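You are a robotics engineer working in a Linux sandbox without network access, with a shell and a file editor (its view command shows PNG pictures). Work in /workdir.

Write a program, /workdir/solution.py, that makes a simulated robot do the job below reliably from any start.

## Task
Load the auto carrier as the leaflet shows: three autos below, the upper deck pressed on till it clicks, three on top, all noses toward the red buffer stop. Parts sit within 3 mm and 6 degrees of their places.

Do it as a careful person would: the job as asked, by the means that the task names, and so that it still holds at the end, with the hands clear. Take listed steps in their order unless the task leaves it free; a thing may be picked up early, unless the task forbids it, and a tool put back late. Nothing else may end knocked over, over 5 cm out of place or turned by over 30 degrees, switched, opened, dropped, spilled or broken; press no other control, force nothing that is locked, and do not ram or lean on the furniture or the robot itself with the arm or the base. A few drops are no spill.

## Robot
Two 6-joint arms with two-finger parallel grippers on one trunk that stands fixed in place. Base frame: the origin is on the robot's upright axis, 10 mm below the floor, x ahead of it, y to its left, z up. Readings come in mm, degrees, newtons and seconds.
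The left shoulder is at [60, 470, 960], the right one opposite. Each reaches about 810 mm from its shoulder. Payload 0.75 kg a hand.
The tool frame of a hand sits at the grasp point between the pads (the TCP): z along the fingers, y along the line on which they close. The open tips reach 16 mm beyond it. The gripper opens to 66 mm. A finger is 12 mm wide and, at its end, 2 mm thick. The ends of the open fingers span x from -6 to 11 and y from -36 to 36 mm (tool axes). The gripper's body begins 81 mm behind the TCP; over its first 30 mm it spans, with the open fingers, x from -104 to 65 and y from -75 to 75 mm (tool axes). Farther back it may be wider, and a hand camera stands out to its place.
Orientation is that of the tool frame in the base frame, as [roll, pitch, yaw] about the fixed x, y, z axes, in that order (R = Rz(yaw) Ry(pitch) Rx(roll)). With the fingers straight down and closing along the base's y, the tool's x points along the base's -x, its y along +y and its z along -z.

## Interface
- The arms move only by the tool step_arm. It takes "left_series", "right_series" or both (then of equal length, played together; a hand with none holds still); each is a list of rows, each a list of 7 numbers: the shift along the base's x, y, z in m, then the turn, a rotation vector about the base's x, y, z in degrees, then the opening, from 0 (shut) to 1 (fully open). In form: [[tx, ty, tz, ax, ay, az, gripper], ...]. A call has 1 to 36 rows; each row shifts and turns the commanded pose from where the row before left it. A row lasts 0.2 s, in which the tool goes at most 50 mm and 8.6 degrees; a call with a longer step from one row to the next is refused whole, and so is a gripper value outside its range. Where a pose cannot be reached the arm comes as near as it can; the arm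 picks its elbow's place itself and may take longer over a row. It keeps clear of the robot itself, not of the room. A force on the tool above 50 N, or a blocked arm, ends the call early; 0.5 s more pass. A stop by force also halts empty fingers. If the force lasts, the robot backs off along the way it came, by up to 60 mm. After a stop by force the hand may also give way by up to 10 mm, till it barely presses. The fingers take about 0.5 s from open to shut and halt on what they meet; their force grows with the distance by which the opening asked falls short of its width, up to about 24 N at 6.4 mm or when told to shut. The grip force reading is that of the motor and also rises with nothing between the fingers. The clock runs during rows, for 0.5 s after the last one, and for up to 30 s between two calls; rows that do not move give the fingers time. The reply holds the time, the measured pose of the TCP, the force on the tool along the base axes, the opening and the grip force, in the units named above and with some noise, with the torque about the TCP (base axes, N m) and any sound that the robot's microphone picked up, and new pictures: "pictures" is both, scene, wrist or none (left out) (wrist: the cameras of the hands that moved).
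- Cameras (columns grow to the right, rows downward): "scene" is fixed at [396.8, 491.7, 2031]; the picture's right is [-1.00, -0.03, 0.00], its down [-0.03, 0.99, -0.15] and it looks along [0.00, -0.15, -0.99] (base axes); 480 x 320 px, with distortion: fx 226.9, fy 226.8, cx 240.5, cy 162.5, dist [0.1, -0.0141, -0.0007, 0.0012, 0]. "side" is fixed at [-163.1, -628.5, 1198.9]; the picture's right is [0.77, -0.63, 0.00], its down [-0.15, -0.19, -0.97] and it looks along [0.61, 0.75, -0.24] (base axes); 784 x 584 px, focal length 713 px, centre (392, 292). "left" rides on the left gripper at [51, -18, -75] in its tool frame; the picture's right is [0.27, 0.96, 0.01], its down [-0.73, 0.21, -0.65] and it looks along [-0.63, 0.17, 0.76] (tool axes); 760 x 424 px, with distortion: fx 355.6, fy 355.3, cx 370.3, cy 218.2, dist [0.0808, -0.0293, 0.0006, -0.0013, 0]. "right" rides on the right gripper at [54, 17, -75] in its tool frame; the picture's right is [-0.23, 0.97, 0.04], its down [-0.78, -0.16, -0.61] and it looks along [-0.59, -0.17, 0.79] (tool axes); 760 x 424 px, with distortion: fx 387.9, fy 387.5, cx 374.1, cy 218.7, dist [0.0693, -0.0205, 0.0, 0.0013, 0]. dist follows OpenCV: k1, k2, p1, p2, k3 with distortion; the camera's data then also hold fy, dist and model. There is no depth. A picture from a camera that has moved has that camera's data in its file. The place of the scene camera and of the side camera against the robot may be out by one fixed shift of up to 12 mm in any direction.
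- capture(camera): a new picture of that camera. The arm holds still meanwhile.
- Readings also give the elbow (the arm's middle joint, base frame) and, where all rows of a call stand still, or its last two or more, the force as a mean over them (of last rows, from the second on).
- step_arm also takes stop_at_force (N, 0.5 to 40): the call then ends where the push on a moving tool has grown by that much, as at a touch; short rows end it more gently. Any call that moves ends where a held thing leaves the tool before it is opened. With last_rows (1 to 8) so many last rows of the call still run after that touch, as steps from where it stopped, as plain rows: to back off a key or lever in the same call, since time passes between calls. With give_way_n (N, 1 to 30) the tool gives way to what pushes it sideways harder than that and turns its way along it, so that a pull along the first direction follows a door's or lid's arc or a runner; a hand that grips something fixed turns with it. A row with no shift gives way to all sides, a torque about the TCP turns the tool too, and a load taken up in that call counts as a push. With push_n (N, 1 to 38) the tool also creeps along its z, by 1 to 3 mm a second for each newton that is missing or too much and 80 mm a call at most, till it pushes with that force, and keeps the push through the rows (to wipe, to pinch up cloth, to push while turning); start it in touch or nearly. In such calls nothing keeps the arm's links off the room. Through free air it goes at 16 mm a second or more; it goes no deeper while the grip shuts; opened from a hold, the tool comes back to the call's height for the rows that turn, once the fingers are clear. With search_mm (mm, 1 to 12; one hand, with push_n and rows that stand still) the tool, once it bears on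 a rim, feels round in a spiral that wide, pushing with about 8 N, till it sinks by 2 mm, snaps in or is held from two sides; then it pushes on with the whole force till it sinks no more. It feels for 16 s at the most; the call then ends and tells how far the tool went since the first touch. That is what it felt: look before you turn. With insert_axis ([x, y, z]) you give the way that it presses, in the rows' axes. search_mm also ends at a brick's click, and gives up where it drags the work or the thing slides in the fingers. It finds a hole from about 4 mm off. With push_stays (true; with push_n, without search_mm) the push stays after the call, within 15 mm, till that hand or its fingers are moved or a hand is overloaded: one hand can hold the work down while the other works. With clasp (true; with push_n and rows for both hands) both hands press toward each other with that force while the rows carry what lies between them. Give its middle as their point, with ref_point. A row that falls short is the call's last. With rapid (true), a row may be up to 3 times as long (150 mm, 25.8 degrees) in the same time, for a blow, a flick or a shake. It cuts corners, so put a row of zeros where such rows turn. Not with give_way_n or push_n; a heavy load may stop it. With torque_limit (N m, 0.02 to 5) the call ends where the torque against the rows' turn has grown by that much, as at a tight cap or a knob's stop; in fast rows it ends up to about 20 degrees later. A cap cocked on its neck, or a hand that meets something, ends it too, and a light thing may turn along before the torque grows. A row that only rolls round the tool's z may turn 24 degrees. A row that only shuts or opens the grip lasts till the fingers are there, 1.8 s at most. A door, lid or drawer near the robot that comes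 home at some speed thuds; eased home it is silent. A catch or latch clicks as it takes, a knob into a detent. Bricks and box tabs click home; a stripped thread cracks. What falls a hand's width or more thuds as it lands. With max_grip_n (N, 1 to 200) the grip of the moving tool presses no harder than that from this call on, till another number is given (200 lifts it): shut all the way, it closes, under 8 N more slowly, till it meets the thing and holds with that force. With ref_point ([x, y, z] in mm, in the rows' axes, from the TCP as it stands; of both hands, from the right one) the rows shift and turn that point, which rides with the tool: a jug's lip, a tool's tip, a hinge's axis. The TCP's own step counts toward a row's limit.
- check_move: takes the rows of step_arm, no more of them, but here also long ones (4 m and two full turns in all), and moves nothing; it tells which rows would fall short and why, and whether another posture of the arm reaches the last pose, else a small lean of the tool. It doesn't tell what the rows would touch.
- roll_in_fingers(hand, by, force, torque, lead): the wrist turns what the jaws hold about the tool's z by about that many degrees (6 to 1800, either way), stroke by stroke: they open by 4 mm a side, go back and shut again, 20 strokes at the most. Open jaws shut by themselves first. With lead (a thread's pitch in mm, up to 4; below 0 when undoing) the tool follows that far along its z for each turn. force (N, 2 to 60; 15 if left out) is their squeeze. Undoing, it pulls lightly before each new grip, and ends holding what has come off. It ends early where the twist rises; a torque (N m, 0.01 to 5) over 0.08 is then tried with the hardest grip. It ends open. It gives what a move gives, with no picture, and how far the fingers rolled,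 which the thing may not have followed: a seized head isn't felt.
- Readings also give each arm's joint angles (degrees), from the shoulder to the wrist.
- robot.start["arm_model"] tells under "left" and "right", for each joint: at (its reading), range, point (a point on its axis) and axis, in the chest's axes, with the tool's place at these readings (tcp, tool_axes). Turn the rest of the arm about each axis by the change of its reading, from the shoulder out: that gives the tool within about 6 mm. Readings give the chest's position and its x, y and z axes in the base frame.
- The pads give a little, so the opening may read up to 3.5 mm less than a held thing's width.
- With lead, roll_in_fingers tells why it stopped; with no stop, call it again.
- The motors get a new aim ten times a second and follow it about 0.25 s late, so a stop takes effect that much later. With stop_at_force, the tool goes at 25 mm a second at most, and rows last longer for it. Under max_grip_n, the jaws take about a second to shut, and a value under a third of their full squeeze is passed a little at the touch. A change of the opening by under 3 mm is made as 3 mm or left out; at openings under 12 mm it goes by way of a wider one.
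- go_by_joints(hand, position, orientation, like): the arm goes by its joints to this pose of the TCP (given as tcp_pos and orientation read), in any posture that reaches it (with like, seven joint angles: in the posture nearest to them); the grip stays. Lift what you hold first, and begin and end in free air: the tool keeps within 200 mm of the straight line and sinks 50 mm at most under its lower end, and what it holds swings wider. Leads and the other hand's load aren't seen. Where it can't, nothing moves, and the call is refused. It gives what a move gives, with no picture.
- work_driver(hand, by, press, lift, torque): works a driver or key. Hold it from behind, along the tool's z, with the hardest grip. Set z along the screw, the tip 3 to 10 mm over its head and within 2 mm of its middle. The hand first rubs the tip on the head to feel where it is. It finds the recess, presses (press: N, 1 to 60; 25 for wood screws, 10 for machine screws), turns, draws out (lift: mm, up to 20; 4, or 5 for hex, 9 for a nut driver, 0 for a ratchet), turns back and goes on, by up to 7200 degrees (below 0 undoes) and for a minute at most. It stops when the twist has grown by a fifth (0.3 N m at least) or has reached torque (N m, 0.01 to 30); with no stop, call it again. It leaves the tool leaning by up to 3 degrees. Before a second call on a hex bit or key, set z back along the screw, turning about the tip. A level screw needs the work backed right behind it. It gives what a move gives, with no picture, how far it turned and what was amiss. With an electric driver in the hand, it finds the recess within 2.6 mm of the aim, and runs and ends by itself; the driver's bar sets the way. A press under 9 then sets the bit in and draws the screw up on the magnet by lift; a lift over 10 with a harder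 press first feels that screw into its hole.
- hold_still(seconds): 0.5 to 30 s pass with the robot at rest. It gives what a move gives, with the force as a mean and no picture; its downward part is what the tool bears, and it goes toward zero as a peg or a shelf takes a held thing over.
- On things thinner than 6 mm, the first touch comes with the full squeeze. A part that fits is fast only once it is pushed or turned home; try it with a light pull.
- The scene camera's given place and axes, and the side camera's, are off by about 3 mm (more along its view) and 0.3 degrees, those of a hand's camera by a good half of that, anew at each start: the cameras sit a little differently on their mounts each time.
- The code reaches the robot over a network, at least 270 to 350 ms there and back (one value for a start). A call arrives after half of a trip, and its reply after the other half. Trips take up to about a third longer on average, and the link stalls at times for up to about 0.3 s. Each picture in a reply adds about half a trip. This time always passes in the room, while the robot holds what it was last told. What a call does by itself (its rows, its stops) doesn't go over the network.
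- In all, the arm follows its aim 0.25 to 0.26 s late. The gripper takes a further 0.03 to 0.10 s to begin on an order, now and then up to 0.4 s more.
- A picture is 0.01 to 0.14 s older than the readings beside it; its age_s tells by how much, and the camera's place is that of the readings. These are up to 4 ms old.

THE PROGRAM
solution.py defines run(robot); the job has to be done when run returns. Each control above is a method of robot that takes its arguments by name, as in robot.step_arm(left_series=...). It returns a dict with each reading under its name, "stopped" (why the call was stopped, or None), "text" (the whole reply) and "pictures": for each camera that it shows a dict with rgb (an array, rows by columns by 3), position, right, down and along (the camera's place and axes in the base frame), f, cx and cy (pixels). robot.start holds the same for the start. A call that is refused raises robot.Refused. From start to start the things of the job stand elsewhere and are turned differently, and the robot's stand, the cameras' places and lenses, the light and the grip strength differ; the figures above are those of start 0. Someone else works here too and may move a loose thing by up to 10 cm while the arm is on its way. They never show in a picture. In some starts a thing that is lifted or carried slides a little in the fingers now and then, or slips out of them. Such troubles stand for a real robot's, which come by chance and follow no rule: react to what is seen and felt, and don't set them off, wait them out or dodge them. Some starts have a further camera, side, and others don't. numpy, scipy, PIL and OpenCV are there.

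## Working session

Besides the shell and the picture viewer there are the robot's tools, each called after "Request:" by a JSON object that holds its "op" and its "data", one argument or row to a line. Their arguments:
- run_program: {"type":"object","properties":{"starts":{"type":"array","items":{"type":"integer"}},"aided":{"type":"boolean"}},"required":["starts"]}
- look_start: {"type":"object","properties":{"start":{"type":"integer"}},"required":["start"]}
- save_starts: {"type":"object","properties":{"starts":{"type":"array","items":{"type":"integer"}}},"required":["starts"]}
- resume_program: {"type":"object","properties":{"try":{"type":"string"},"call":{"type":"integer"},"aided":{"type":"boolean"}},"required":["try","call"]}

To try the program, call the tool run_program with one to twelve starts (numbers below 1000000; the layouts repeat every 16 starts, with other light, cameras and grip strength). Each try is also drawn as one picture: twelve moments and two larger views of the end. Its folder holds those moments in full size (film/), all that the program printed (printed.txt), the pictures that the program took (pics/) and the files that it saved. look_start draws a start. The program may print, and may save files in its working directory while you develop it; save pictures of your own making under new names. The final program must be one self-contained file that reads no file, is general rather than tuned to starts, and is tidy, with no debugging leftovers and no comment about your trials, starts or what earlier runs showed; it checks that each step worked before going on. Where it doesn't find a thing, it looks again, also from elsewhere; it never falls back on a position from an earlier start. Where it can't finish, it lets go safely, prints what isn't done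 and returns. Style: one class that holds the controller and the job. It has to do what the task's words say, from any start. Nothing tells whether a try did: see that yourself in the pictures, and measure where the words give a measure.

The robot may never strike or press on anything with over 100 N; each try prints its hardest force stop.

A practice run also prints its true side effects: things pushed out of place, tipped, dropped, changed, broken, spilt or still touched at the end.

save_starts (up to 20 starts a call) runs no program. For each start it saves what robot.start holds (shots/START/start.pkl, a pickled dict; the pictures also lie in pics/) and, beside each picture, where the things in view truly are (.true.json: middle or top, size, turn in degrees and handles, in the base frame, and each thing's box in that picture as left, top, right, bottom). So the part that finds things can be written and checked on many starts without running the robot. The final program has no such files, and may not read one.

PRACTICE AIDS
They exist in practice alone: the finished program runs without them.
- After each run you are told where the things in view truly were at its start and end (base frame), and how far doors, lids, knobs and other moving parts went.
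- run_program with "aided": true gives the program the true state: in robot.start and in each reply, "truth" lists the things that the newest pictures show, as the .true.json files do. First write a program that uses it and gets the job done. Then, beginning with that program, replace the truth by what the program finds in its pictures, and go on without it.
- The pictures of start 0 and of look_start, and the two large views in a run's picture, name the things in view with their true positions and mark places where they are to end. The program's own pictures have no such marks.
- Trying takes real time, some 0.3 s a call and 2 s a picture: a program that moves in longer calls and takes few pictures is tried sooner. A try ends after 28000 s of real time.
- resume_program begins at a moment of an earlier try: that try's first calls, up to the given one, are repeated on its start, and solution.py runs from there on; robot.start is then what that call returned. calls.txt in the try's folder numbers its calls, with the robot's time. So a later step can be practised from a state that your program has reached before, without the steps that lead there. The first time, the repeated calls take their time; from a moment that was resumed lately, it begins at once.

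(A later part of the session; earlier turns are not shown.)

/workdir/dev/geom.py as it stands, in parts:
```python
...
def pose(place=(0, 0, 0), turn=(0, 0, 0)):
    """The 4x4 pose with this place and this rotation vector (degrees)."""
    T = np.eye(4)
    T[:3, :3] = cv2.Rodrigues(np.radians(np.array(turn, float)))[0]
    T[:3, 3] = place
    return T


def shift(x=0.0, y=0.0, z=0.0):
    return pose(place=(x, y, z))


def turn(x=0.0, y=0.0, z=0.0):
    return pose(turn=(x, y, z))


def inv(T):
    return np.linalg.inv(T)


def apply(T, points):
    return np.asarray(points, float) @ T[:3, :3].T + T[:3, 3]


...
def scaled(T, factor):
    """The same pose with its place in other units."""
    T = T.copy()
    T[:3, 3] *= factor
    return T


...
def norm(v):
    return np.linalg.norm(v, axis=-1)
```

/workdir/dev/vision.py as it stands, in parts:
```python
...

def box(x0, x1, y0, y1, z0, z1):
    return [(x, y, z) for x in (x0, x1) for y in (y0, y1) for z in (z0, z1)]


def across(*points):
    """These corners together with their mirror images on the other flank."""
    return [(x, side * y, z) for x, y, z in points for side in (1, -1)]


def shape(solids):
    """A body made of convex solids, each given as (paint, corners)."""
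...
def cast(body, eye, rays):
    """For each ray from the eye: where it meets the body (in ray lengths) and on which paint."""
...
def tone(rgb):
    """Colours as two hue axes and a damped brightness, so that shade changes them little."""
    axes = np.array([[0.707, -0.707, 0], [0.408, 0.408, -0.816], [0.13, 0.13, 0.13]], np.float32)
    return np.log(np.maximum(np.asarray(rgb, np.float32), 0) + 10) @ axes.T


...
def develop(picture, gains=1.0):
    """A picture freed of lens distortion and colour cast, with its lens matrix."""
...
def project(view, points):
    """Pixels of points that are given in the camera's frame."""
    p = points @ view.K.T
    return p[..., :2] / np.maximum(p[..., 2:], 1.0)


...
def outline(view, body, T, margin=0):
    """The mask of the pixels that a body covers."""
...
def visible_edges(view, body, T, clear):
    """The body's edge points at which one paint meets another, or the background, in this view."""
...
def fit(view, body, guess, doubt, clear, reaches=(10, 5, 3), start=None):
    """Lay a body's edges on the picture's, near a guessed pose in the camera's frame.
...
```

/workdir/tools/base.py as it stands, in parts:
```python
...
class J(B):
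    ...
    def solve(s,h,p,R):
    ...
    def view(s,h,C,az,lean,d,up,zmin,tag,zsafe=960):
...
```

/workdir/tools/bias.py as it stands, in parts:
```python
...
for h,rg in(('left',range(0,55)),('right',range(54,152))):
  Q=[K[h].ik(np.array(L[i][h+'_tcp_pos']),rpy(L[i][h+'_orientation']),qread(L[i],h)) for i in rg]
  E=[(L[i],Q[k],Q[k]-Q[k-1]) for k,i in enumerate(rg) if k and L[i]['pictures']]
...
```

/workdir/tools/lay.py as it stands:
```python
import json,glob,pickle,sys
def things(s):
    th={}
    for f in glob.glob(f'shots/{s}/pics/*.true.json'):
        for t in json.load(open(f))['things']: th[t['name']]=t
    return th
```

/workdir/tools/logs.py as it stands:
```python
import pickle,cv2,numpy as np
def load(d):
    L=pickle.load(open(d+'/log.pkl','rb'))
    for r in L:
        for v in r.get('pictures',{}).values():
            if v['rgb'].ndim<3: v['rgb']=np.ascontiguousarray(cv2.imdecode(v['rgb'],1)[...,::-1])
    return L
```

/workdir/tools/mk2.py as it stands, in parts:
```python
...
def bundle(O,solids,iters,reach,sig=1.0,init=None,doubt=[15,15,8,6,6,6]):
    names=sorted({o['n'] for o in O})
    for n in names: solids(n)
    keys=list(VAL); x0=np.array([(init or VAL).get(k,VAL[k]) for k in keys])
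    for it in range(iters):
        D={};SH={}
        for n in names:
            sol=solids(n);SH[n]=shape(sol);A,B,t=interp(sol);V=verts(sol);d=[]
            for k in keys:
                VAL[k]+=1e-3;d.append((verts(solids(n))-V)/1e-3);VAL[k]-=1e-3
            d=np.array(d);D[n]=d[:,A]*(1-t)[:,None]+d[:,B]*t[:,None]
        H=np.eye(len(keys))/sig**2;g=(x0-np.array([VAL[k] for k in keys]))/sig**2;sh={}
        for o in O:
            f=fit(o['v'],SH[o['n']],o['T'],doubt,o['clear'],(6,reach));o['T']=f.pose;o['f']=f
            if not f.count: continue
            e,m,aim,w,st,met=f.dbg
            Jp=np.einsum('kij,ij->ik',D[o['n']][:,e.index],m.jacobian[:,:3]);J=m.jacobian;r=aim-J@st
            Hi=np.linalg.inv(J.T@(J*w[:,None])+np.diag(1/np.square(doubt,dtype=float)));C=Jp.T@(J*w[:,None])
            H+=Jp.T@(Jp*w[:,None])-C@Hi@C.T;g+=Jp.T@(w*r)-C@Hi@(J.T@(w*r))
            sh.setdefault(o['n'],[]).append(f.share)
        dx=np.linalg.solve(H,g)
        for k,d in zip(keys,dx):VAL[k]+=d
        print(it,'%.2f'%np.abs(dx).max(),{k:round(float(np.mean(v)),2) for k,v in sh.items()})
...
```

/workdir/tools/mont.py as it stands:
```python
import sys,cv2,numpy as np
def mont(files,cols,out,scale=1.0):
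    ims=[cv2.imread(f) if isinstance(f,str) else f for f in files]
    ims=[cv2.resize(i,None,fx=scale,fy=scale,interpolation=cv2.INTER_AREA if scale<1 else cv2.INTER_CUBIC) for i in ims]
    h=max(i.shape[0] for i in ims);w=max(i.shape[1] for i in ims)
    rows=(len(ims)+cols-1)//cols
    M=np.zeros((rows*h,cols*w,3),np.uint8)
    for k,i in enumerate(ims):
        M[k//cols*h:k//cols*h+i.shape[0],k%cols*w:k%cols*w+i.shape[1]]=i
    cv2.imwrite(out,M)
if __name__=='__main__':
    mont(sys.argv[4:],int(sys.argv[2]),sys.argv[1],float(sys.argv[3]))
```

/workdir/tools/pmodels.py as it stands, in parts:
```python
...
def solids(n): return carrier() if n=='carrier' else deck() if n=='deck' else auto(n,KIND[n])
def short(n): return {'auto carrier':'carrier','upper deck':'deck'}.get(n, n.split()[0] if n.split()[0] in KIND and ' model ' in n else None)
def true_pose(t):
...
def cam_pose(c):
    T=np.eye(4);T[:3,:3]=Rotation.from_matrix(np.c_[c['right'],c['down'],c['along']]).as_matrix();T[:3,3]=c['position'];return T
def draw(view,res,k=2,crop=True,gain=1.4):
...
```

View /workdir/view/a.png

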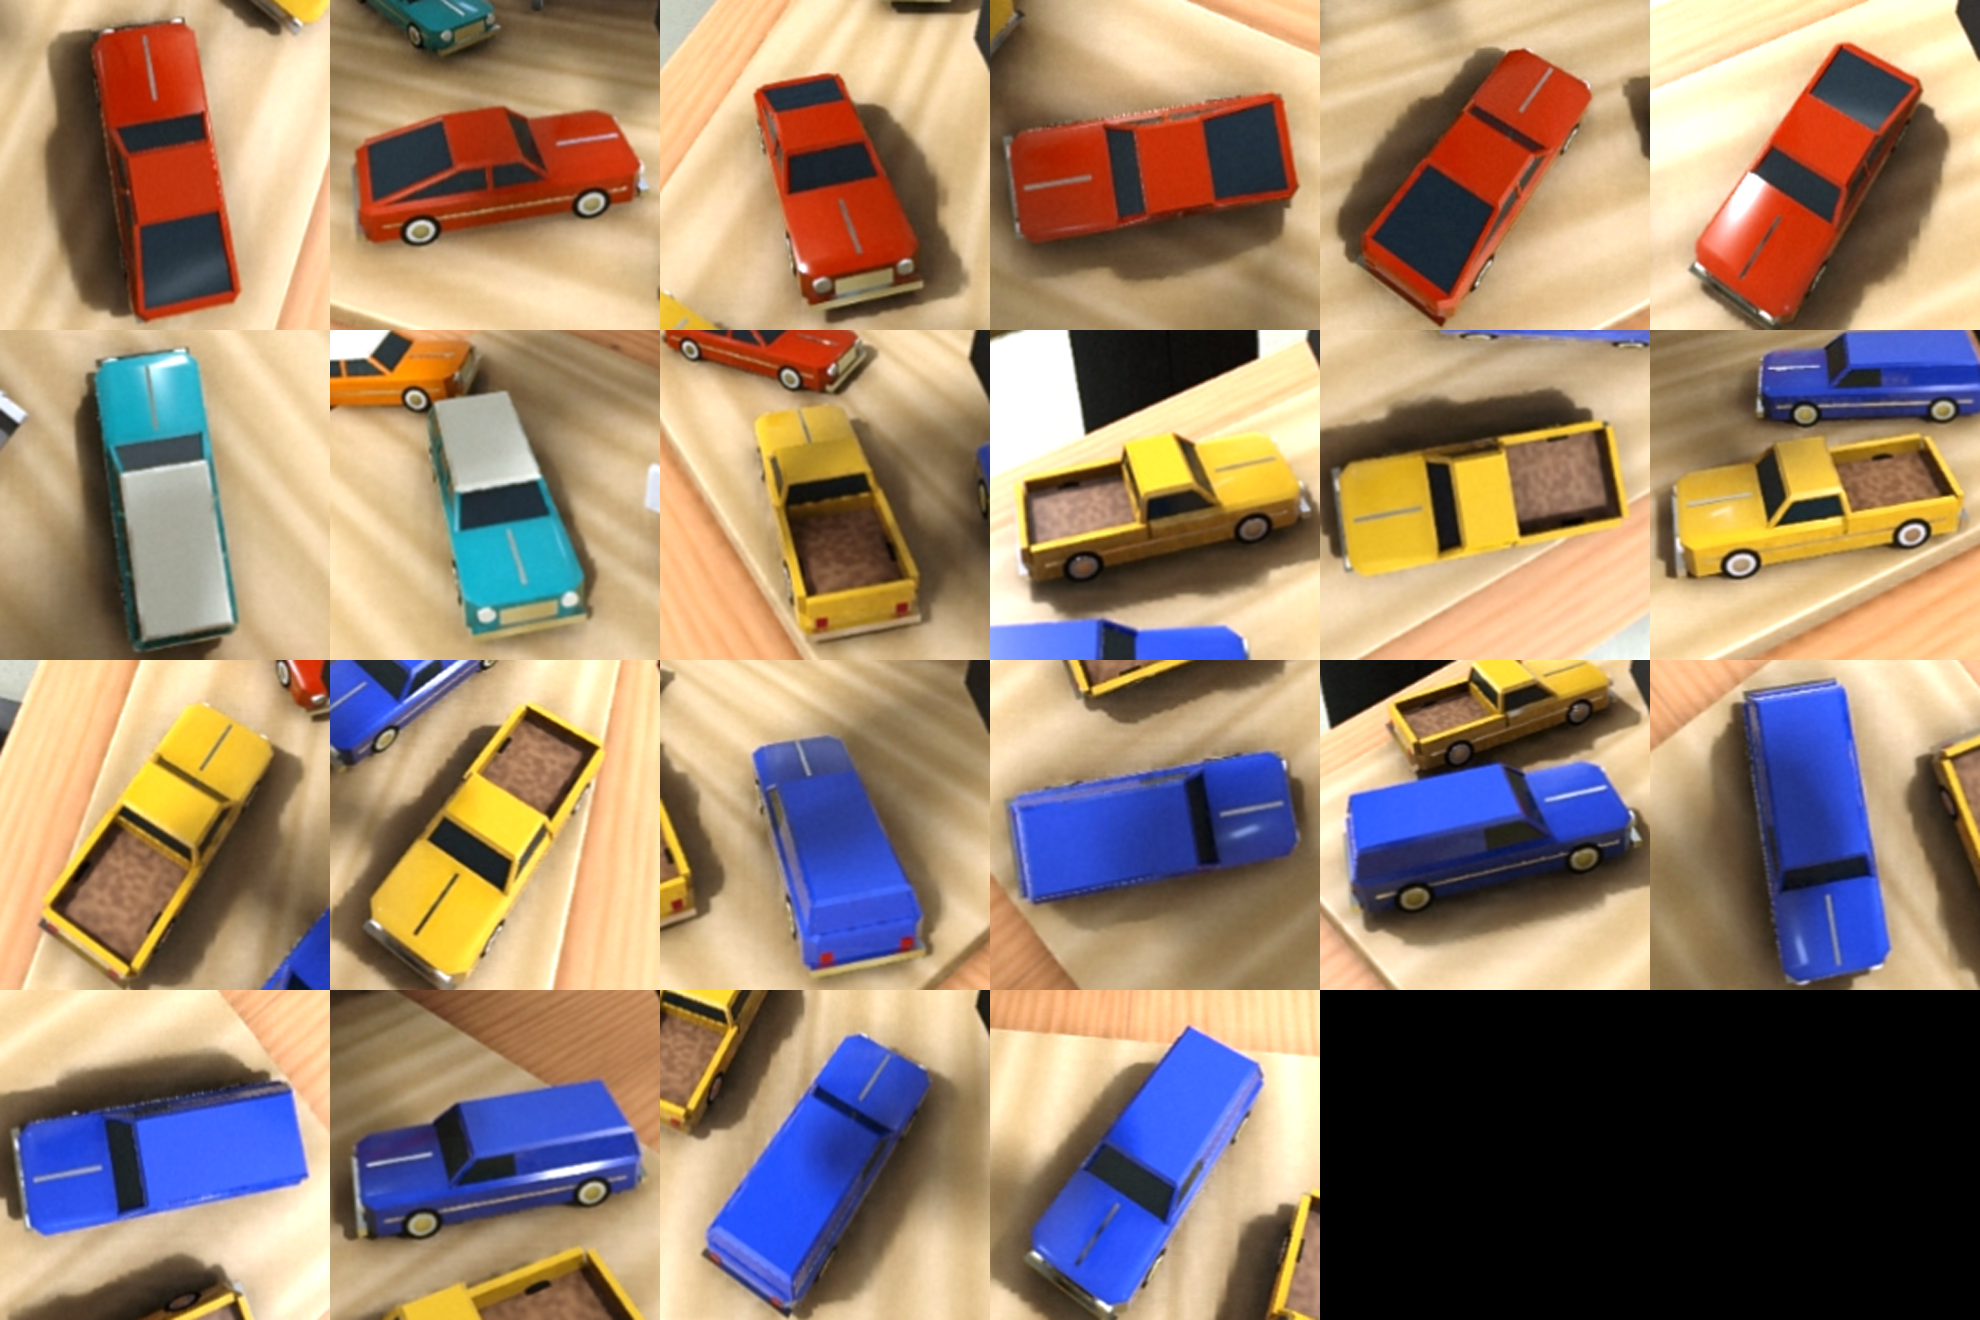

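View /workdir/view/b.png

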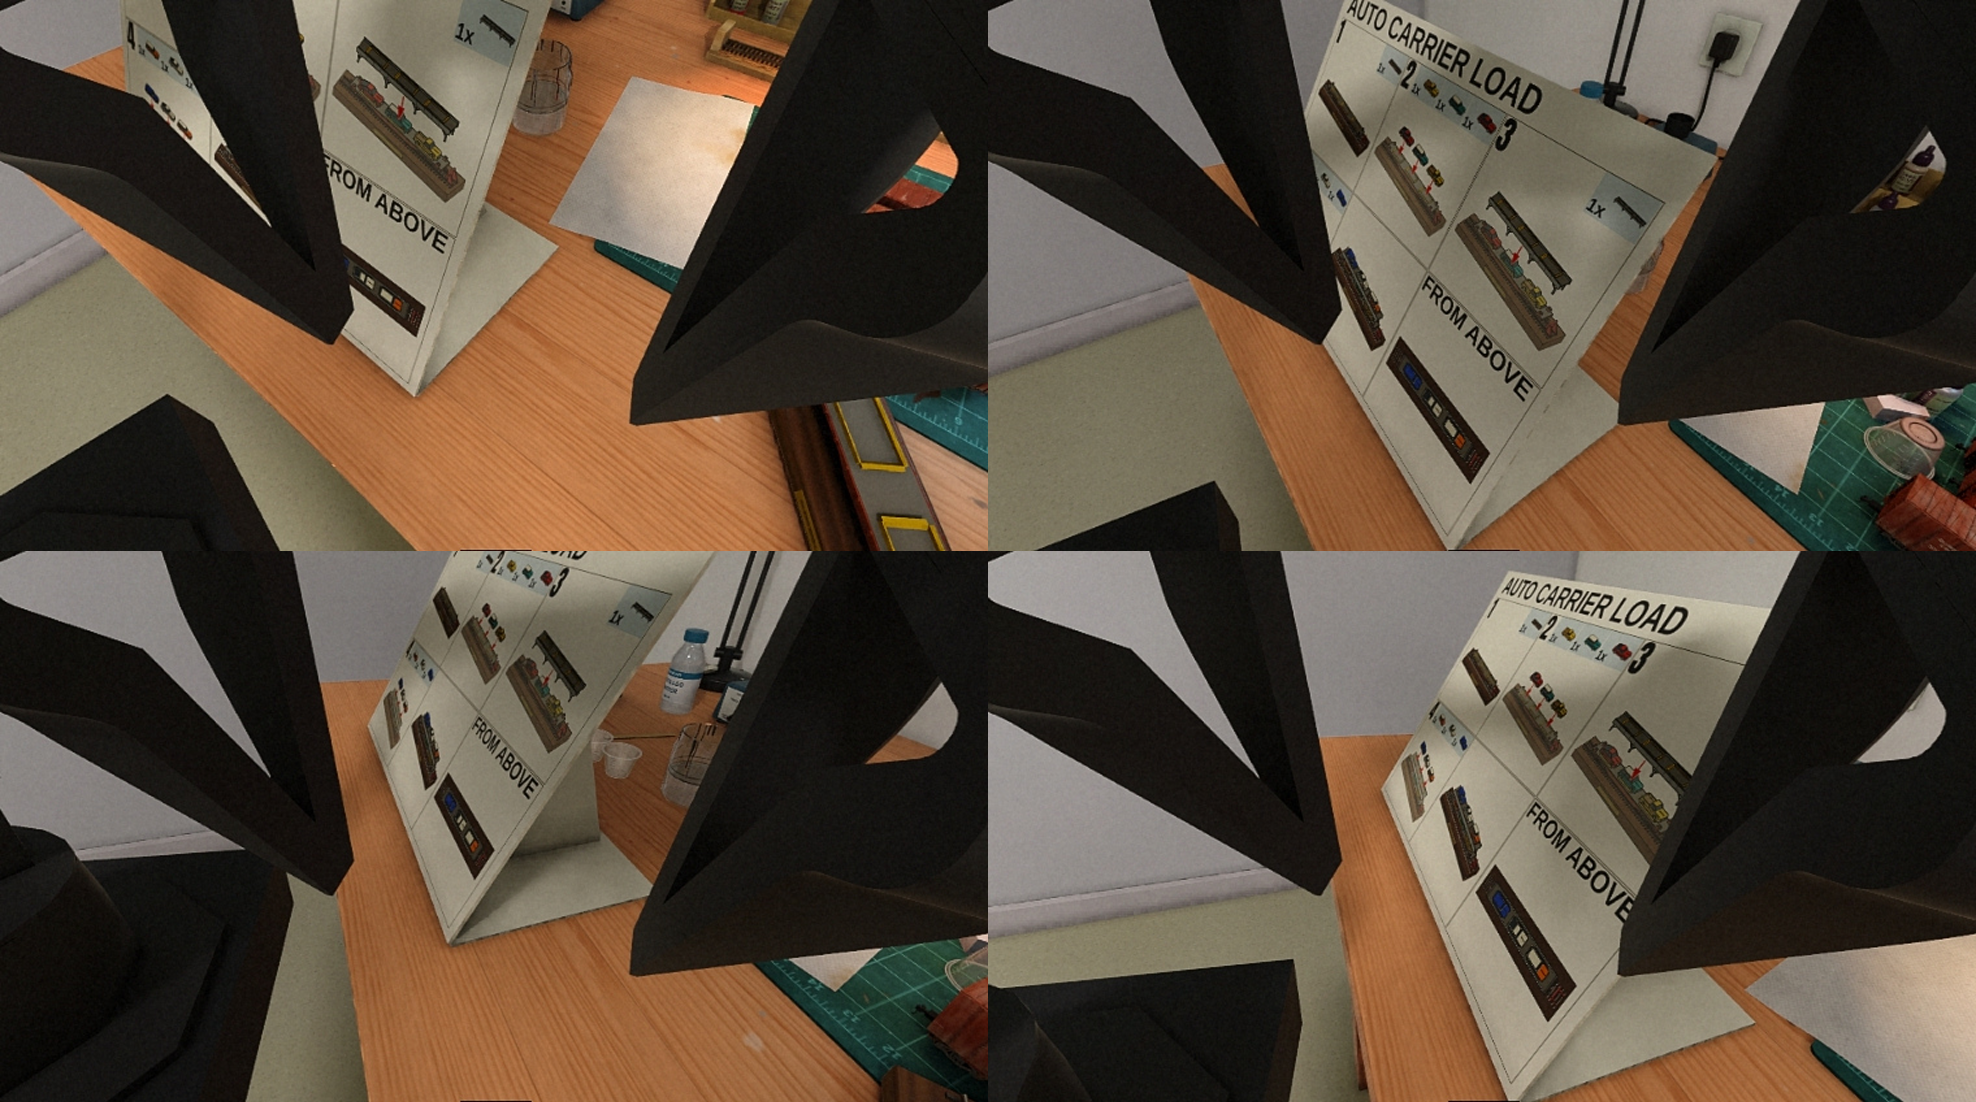

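```bash
cd /workdir && export OMP_NUM_THREADS=1 OPENBLAS_NUM_THREADS=1 && cat > dev/models.py <<'EOF'
from vision import *
# ---- BEGIN
# ------------------------------------------- the parts, at nominal size

AUTOS = {"red": "coupe", "white": "coupe", "teal": "wagon", "orange": "wagon",
         "yellow": "pickup", "blue": "van"}
BAYS = (-72, 0, 72)
DECK_FLOOR = 22.5


def bay_solids(z):
    """The chocks and rails of three bays on a floor at this height."""
    solids = []
    for x in BAYS:
        for side in (1, -1):
            chock = [(19.4, 0), (21.4, 2.3), (23.9, 2.3), (23.9, 0)]
            rail = [(11.4, 0), (12.8, 3.8), (13.0, 0)]
            solids += [("chock", across(*[(x + side * a, 11.4, z + h) for a, h in chock])),
                       ("chock", [(x + end * 21.6, side * y, z + h) for end in (1, -1) for y, h in rail])]
    return solids


def carrier_solids():
    """The carrier on its plinth: origin in the middle of its floor, x toward the buffer stop."""
    solids = [("oxide", slab(0, 0, 118.1, 18.3, -2.7, -0.7)), ("floor", slab(0, 0, 117.1, 17.0, -1, 0)),
              ("plinth", slab(0, 0, 150, 34.8, -32.0, -19.1)), ("buffer", slab(131.3, 0, 1.7, 14.0, -6.8, 1.4))]
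    for side in (1, -1):
        strut = [(131.0, 2.6), (133.0, 2.6), (145.5, -13.2), (133.0, -13.2)]
        solids.append(("buffer", [(x, side * y, z) for y in (7.4, 10.1) for x, z in strut]))
        solids += [("oxide", slab(end * 108, side * 14.4, 3.4, 3.4, 0, 4.2)) for end in (1, -1)]
    return solids + bay_solids(0)


def deck_solids():
    """The upper deck: origin under its middle, level with its feet."""
    solids = [("floor", slab(0, 0, 113.9, 15.5, DECK_FLOOR - 1, DECK_FLOOR))]
    for side in (1, -1):
        solids.append(("sill", slab(0, side * 16.3, 113.9, 0.8, 16.9, 26.0)))
        solids += [("sill", slab(x, side * 14.4, 1.4, 1.4, 0.0, 20)) for x in (-108, -36, 36, 108)]
    return solids + bay_solids(DECK_FLOOR)


def auto_solids(paint):
    """An auto: origin on the ground between its wheels, x toward its nose."""
    kind = AUTOS[paint]
    back, roof_back, roof_front, front = {
        "coupe": (-24.6, -9.6, 3.9, 9.0), "wagon": (-26.7, -24.6, 5.8, 11.0),
        "pickup": (-4.6, -4.1, 6.9, 11.0), "van": (-27.2, -25.8, 6.2, 11.0)}[kind]
    flank, belt, roof = 10.7, 9.7, 8.7
    low, waist, top = 3.1, 11.3, 16.1

    def section(x, height):
        return (x, flank, low), (x, flank, 8.0), (x, belt, height)

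    def window(corners, inward):
        return "glass", [np.add(c, np.multiply(inward, k / 10)) for c in corners for k in (-1, 1)]

    nose = [(27.8, 8.2, 4.0), (27.8, 8.2, 10.6), *section(25.6, 10.8), *section(11, waist)]
    solids = [(paint, across((back, belt, waist), (roof_back, roof, top),
                             (roof_front, roof, top), (front, belt, waist))),
              window(across((front, belt - 1, waist), (roof_front, roof - 1, top)), (-1, 0, -1))]
    if kind != "van":
        solids.append(window(across((back, belt - 1, waist), (roof_back, roof - 1, top)), (1, 0, -1)))
    if kind == "wagon":
        solids.append(("white", slab(-9.4, 0, 15.2, 8.9, top - 1 / 4, top + 1 / 4)))
    if kind == "pickup":
        solids += [(paint, across(*nose, *section(back, waist))), ("load bed", slab(-15.5, 0, 11, 9.2, 4, 7.4)),
                   (paint, slab(-27.1, 0, 0.7, 9.6, low, 11.0))]
        solids += [(paint, slab(-15.5, side * 9.9, 11, 0.7, low, 11.0)) for side in (1, -1)]
    else:
        solids.append((paint, across(*nose, *section(-26.8, waist), (-28.0, 9.0, low), (-28.0, 9.0, 10.0))))
    foot, head = (-2.0, -2.0) if kind == "van" else (back + 1.5, roof_back + 1.0)
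    pane = [(foot, belt, waist), (head, roof, top), (roof_front - 1, roof, top), (front - 1, belt, waist)]
    rim = np.radians(np.arange(15, 360, 30))
    for side in (1, -1):
        solids.append(window([(x, side * y, z) for x, y, z in pane], (0, -side, 0)))
        for axle in (17, -17):
            for colour, radius, out in (("tyre", 4.1, 1), ("white", 2.8, 2)):
                solids.append((colour, [(axle + radius * np.cos(a), side * y, 4.3 + radius * np.sin(a))
                                        for a in rim for y in (7 + out, flank + out / 10)]))
    return solids


BODIES = {"carrier": shape(carrier_solids()), "deck": shape(deck_solids()),
          **{name: shape(auto_solids(name)) for name in AUTOS}}
EOF
python3 - <<'EOF'
import re
s=open('dev/vision.py').read()
s=s.replace('''def box(x0, x1, y0, y1, z0, z1):
    return [(x, y, z) for x in (x0, x1) for y in (y0, y1) for z in (z0, z1)]
''','''def slab(x, y, half_length, half_width, bottom, top):
    """The corners of an upright box."""
    return [(x + a * half_length, y + b * half_width, z) for a in (1, -1) for b in (1, -1) for z in (bottom, top)]
''')
open('dev/vision.py','w').write(s)
EOF
cat > tools/util.py <<'EOF'
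import sys,time,json,os,pickle,re,glob
sys.path[:0]=['/workdir/tools','/workdir/dev']
from models import *
from logs import load
from mont import mont
from lay import things
np.set_printoptions(suppress=True,precision=2,linewidth=220)
def short(n): return {'auto carrier':'carrier','upper deck':'deck'}.get(n, n.split()[0] if n.split()[0] in AUTOS and ' model ' in n else None)
def true_pose(t,s):
    n=short(t['name'])
    return shift(*t['centre'][:2],t['centre'][2]+{'carrier':12.5,'deck':-13}.get(n,-8.2)*s)@turn(z=t['yaw'])
def cam_pose(c):
    T=np.eye(4);T[:3,:3]=Rotation.from_matrix(np.c_[c['right'],c['down'],c['along']]).as_matrix();T[:3,3]=c['position'];return T
def toolT(r,h):
    T=np.eye(4);T[:3,:3]=Rotation.from_euler('xyz',r[h+'_orientation'],degrees=True).as_matrix();T[:3,3]=r[h+'_tcp_pos'];return T
def draw(view,res,k=2,crop=True,gain=1.4):
    im=cv2.resize(np.clip(view.rgb[...,::-1]*gain,0,255).astype(np.uint8),None,fx=k,fy=k,interpolation=cv2.INTER_CUBIC)
    A=[]
    for r in (res if isinstance(res,list) else [res]):
        if not hasattr(r,'dbg'): continue
        e,m,aim,w,st,met=r.dbg
        px=(project(view,apply(r.pose,e.spots))+.5)*k-.5;A.append(px)
        for p,g in zip(px,met): cv2.circle(im,(int(round(p[0])),int(round(p[1]))),1 if k>1 else 0,(0,255,0) if g>.5 else (255,0,255),-1)
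    if crop and A:
        A=np.vstack(A);a=np.maximum(A.min(0)-15,0).astype(int);b=(A.max(0)+15).astype(int);im=im[a[1]:b[1],a[0]:b[0]].copy()
    return im
def label(im,t):
    im=np.ascontiguousarray(im)
    for k,l in enumerate(str(t).split('\n')):
        cv2.putText(im,l,(4,16+16*k),0,.5,(0,0,0),3);cv2.putText(im,l,(4,16+16*k),0,.5,(255,255,255),1)
    return im
EOF
cat > tools/refit.py <<'EOF'
# bundle fit of every float literal in the *_solids functions of dev/models.py
from util import *
import vision
SRC=open('/workdir/dev/models.py').read()
A,B=SRC.index('def bay_solids'),SRC.index('BODIES =')
X0=[]
def sub(m): X0.append(float(m.group(0)));return 'X[%d]'%(len(X0)-1)
TPL=re.sub(r'(?<![\w.])-?\d+\.\d+',sub,SRC[A:B]);X0=np.array(X0);X=X0.copy()
NS=dict(globals());exec(TPL,NS)
def solids(n): return NS[n+'_solids']() if n+'_solids' in NS else NS['auto_solids'](n)
def interp(sol):
    A=[];B=[];Tt=[];o=0
    for _,corners in sol:
        hull=ConvexHull(corners)
        for i,k in np.ndindex(hull.neighbors.shape):
            j=hull.neighbors[i,k]
            if i<j and hull.equations[i,:3]@hull.equations[j,:3]<.999:
                ia,ib=np.delete(hull.simplices[i],k);l=norm(hull.points[ia]-hull.points[ib]);c=int(min(l/1.4,4*np.sqrt(l)))
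                for n in range(c):A.append(o+ia);B.append(o+ib);Tt.append((n+.5)/c)
        o+=len(corners)
    return np.array(A),np.array(B),np.array(Tt)
verts=lambda sol:np.vstack([c for _,c in sol]).astype(float)
def bundle(O,iters,reach,sig=.3):
    names=sorted({o['n'] for o in O})
    for it in range(iters):
        D={};SH={}
        for n in names:
            sol=solids(n);SH[n]=shape(sol);A,B,t=interp(sol);V=verts(sol);d=[]
            for k in range(len(X)):
                X[k]+=1e-3;d.append((verts(solids(n))-V)/1e-3);X[k]-=1e-3
            d=np.array(d);D[n]=d[:,A]*(1-t)[:,None]+d[:,B]*t[:,None]
        H=np.eye(len(X))/sig**2;g=(X0-X)/sig**2;sh={}
        for o in O:
            doubt=o.get('doubt',[15,15,8,6,6,6]);G=o.get('G',o['T']);Pr=np.diag(1/np.square(doubt,dtype=float))
            f=fit(o['v'],SH[o['n']],G,doubt,o['clear'],(6,reach),start=o['T']);o['T']=f.pose;o['f']=f
            if not f.count: continue
            e,m,aim,w,st,met=f.dbg
            Jp=np.einsum('kij,ij->ik',D[o['n']][:,e.index],m.jacobian[:,:3]);J=m.jacobian;r=aim-J@st
            Hi=np.linalg.inv(J.T@(J*w[:,None])+Pr);C=Jp.T@(J*w[:,None])
            H+=Jp.T@(Jp*w[:,None])-C@Hi@C.T;g+=Jp.T@(w*r)
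            sh.setdefault(o['n'],[]).append(f.share)
        dx=np.linalg.solve(H,g);X[:]+=dx
        print(it,'%.2f'%np.abs(dx).max(),{k:round(float(np.mean(v)),2) for k,v in sh.items()})
def text(): return SRC[:A]+re.sub(r'X\[(\d+)\]',lambda m:'%.1f'%X[int(m.group(1))],TPL)+SRC[B:]
EOF
cat > tools/col1.py <<'EOF'
from util import *
FX=np.array([5,10,16,7,1,16,16,3.5,-42,24,7,-39.5,10,18,-25,19,38,-48,10,1,-81,15,12,-81]).reshape(-1,3)
def fingers(w): return Record(solids=[np.array([(sx*p[0],e*(w/2+p[1]),p[2]) for p in FX[i] for sx in(1,-1)]) for e in(1,-1) for i in (slice(0,6),slice(2,8))])
OUT=[];rng=np.random.default_rng(0)
for st in range(32):
    S=pickle.load(open(f'shots/{st}/start.pkl','rb'));T={short(n):t for n,t in things(st).items()};s=T['carrier']['size'][0]/300
    for h in('left','right'):
        c=S['pictures'][h];v=develop(c,(1,1.03,1.15));clear=v.clear&(1-outline(v,fingers(66),inv(cam_pose(c))@toolT(S,h),8))
        G={n:scaled(inv(cam_pose(c))@true_pose(T[n],s),1/s) for n in BODIES}
        n='carrier' if h=='left' else 'deck'
        if len(visible_edges(v,BODIES[n],G[n],clear).spots)<150: continue
        fs=[fit(v,BODIES[n],turn(*rng.normal(0,2.2,3))@G[n],[15,15,10,4,4,6],clear,(12,6)) for k in range(16)]
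        f=max(fs,key=lambda f:f.count*f.share);f=fit(v,BODIES[n],f.pose,[15,15,10,4,4,6],clear,(8,5,3))
        if f.share<.45: print(st,h,'no',f.share);continue
        E=f.pose@inv(G[n]);OUT.append((st,h,n,f.pose,f.share))
        for m in AUTOS:
            g=fit(v,BODIES[m],E@G[m],[4,4,5,5,5,4],clear,(10,5,3))
            if g.share>.45 and g.count>50: OUT.append((st,h,m,g.pose,g.share))
pickle.dump(OUT,open('tools/col.pkl','wb'))
print({n:(sum(o[2]==n for o in OUT),round(np.mean([o[4] for o in OUT if o[2]==n]),2)) for n in BODIES})
EOF
time python3 tools/col1.py
```

```text
7 right no 0.3672908304711871
9 left no 0.27916931921565763
11 left no 0.42405192936190017
11 right no 0.31524297777591587
23 right no 0.4138716832837745
{'carrier': (30, np.float64(0.62)), 'deck': (26, np.float64(0.69)), 'red': (29, np.float64(0.64)), 'white': (27, np.float64(0.7)), 'teal': (33, np.float64(0.74)), 'orange': (22, np.float64(0.79)), 'yellow': (22, np.float64(0.57)), 'blue': (27, np.float64(0.72))}
real	0m27.631s
user	0m26.269s
sys	0m0.646s
```

```bash
cd /workdir && export OMP_NUM_THREADS=1 OPENBLAS_NUM_THREADS=1 && cat > tools/col2.py <<'EOF'
from util import *
exec(open('tools/col1.py').read().split('OUT=[]')[0])
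OUT=pickle.load(open('tools/col.pkl','rb'));C={};names=list(PAINT);rows={};ims=[]
for st,h,n,T,sh in OUT:
    S=pickle.load(open(f'shots/{st}/start.pkl','rb'));c=S['pictures'][h];v=develop(c);clear=v.clear&(1-outline(v,fingers(66),inv(cam_pose(c))@toolT(S,h),8))
    ys,xs=np.nonzero(outline(v,BODIES[n],T)&clear);rays=np.c_[xs,ys,np.ones(len(xs))]@inv(v.K).T@T[:3,:3]
    lab=np.full(clear.shape,-1);lab[ys,xs]=cast(BODIES[n],inv(T)[:3,3],rays)[1]
    for p in np.unique(lab)[1:]:
        m=cv2.erode((lab==p).astype(np.uint8),np.ones((3,3)))>0
        if m.sum()>6: col=np.median(v.rgb[m],0);C.setdefault(names[p],[]).append(col);rows.setdefault((st,h),{})[p]=col
    rows[st,h][13]=np.median(v.rgb[cv2.erode(1-clear,np.ones((21,21)))>0],0)
    if n in('carrier','deck') and sh<.6: ims.append(label(draw(v,fit(v,BODIES[n],T,[5]*6,clear,(3,)),1,False),(st,h,round(sh,2))))
for p,a in C.items():
    a=np.array(a);t=tone(a);print('%-9s'%p,len(a),np.median(a,0),'tone',t.mean(0),'sd',t.std(0),'min',t.min(0),'max',t.max(0))
im=np.zeros((14*30,len(rows)*32,3),np.uint8)
for k,r in enumerate(rows.values()):
    for p,col in r.items(): im[p*30:p*30+30,k*32:k*32+32]=col[::-1]
cv2.imwrite('view/a.png',im);mont(ims[:9],3,'view/b.png',.85)
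print(np.array([[st,*(r[10]/r[10][1]),r[10][1]] for (st,h),r in rows.items() if 10 in r]).T)
EOF
python3 tools/col2.py
```

```text
chock     56 [141.19 109.82  33.51] tone [0.17 0.91 1.76] sd [0.04 0.2  0.07] min [0.07 0.51 1.58] max [0.26 1.48 1.92]
floor     56 [82.09 71.   61.  ] tone [0.07 0.15 1.71] sd [0.03 0.05 0.07] min [-0.01  0.05  1.51] max [0.14 0.28 1.9 ]
oxide     30 [61.7  23.98 16.99] tone [0.51 0.47 1.44] sd [0.07 0.13 0.07] min [0.4  0.26 1.36] max [0.7  0.72 1.7 ]
buffer    25 [93.66 19.   14.55] tone [0.94 0.62 1.44] sd [0.12 0.3  0.13] min [0.71 0.22 1.17] max [1.27 1.25 1.65]
plinth    30 [46.95 26.69 17.48] tone [0.3  0.43 1.43] sd [0.06 0.1  0.05] min [0.21 0.21 1.32] max [0.4  0.62 1.6 ]
red       29 [138.46  32.69  23.59] tone [0.89 0.7  1.59] sd [0.16 0.26 0.07] min [0.67 0.33 1.46] max [1.28 1.43 1.75]
glass     154 [27.03 29.38 29.85] tone [-0.05  0.03  1.41] sd [0.13 0.29 0.09] min [-0.48 -0.81  1.1 ] max [0.38 1.34 1.66]
white     87 [189.49 179.   161.08] tone [0.04 0.11 2.01] sd [0.04 0.07 0.1 ] min [-0.04  0.02  1.59] max [0.17 0.42 2.15]
sill      26 [134.03 125.61 118.69] tone [0.04 0.1  1.9 ] sd [0.03 0.05 0.08] min [-0.03  0.02  1.71] max [0.1  0.21 2.01]
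teal      33 [35.17 92.45 86.95] tone [-0.58 -0.27  1.68] sd [0.19 0.14 0.06] min [-1.02 -0.47  1.54] max [-0.15  0.11  1.82]
yellow    22 [187.09 152.05  26.16] tone [0.15 1.27 1.8 ] sd [0.04 0.34 0.07] min [0.07 0.85 1.65] max [0.26 1.93 1.91]
load bed  21 [98.47 65.62 31.33] tone [0.25 0.59 1.65] sd [0.04 0.13 0.07] min [0.17 0.38 1.52] max [0.36 0.9  1.77]
blue      27 [ 31.72  54.   108.09] tone [-0.31 -0.7   1.65] sd [0.12 0.1  0.05] min [-0.62 -0.96  1.52] max [-0.1  -0.53  1.76]
orange    22 [178.31  88.86  23.8 ] tone [0.43 1.1  1.72] sd [0.06 0.33 0.08] min [0.3  0.55 1.58] max [0.57 1.91 1.87]
[[  0.     0.     1.     1.     2.     3.     3.     4.     4.     5.     5.     6.     6.     7.     8.     8.     9.    10.    10.    12.    12.    13.    13.    14.    14.    15.    15.    16.    16.    17.    17.
   18.    18.    19.    20.    20.    21.    22.    22.    23.    24.    24.    25.    25.    26.    26.    27.    27.    28.    28.    29.    29.    30.    30.    31.    31.  ]
 [  1.1    1.06   1.1    1.12   1.18   1.02   0.98   1.14   1.14   1.06   1.1    1.2    1.21   1.2    1.09   1.12   1.02   1.03   1.12   1.2    1.08   1.04   1.04   1.03   1.1    1.14   1.19   1.21   1.27   1.11   1.07
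    1.07   1.24   1.12   1.14   1.13   1.16   1.16   1.08   1.07   1.08   1.1    1.2    1.2    1.22   1.11   1.07   1.11   1.04   1.05   1.09   1.14   1.07   1.11   1.12   1.19]
 [  1.     1.     1.     1.     1.     1.     1.     1.     1.     1.     1.     1.     1.     1.     1.     1.     1.     1.     1.     1.     1.     1.     1.     1.     1.     1.     1.     1.     1.     1.     1.
    1.     1.     1.     1.     1.     1.     1.     1.     1.     1.     1.     1.     1.     1.     1.     1.     1.     1.     1.     1.     1.     1.     1.     1.     1.  ]
 [  0.83   0.78   0.83   0.85   0.83   0.89   0.9    0.86   0.94   0.85   0.8    0.82   0.73   0.86   0.85   0.82   0.78   0.91   0.85   0.85   0.79   0.9    0.94   0.81   0.97   0.89   0.82   0.9    0.79   0.79   0.85
    0.93   0.92   0.88   0.92   0.85   0.85   0.89   0.92   0.81   0.85   0.89   0.8    0.83   0.86   0.79   0.78   0.87   0.89   0.9    0.85   0.93   0.88   0.84   0.84   0.86]
 [ 81.72  68.19  58.09  75.85  70.94  58.03  88.38  63.15  75.6   92.12  65.25  64.19  52.31  68.96  66.16  90.15  44.82  84.06  38.6   67.94  88.16  58.    83.    68.29  87.72  81.19  88.56  76.91  56.    89.    99.01
   80.99  66.03  68.    56.4   86.16  79.58  72.11  62.75  84.06 123.84  69.06  68.35  45.84  71.07  48.45  69.    78.    73.15  92.57  64.93  72.    65.41 102.14  71.77  69.14]]
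```

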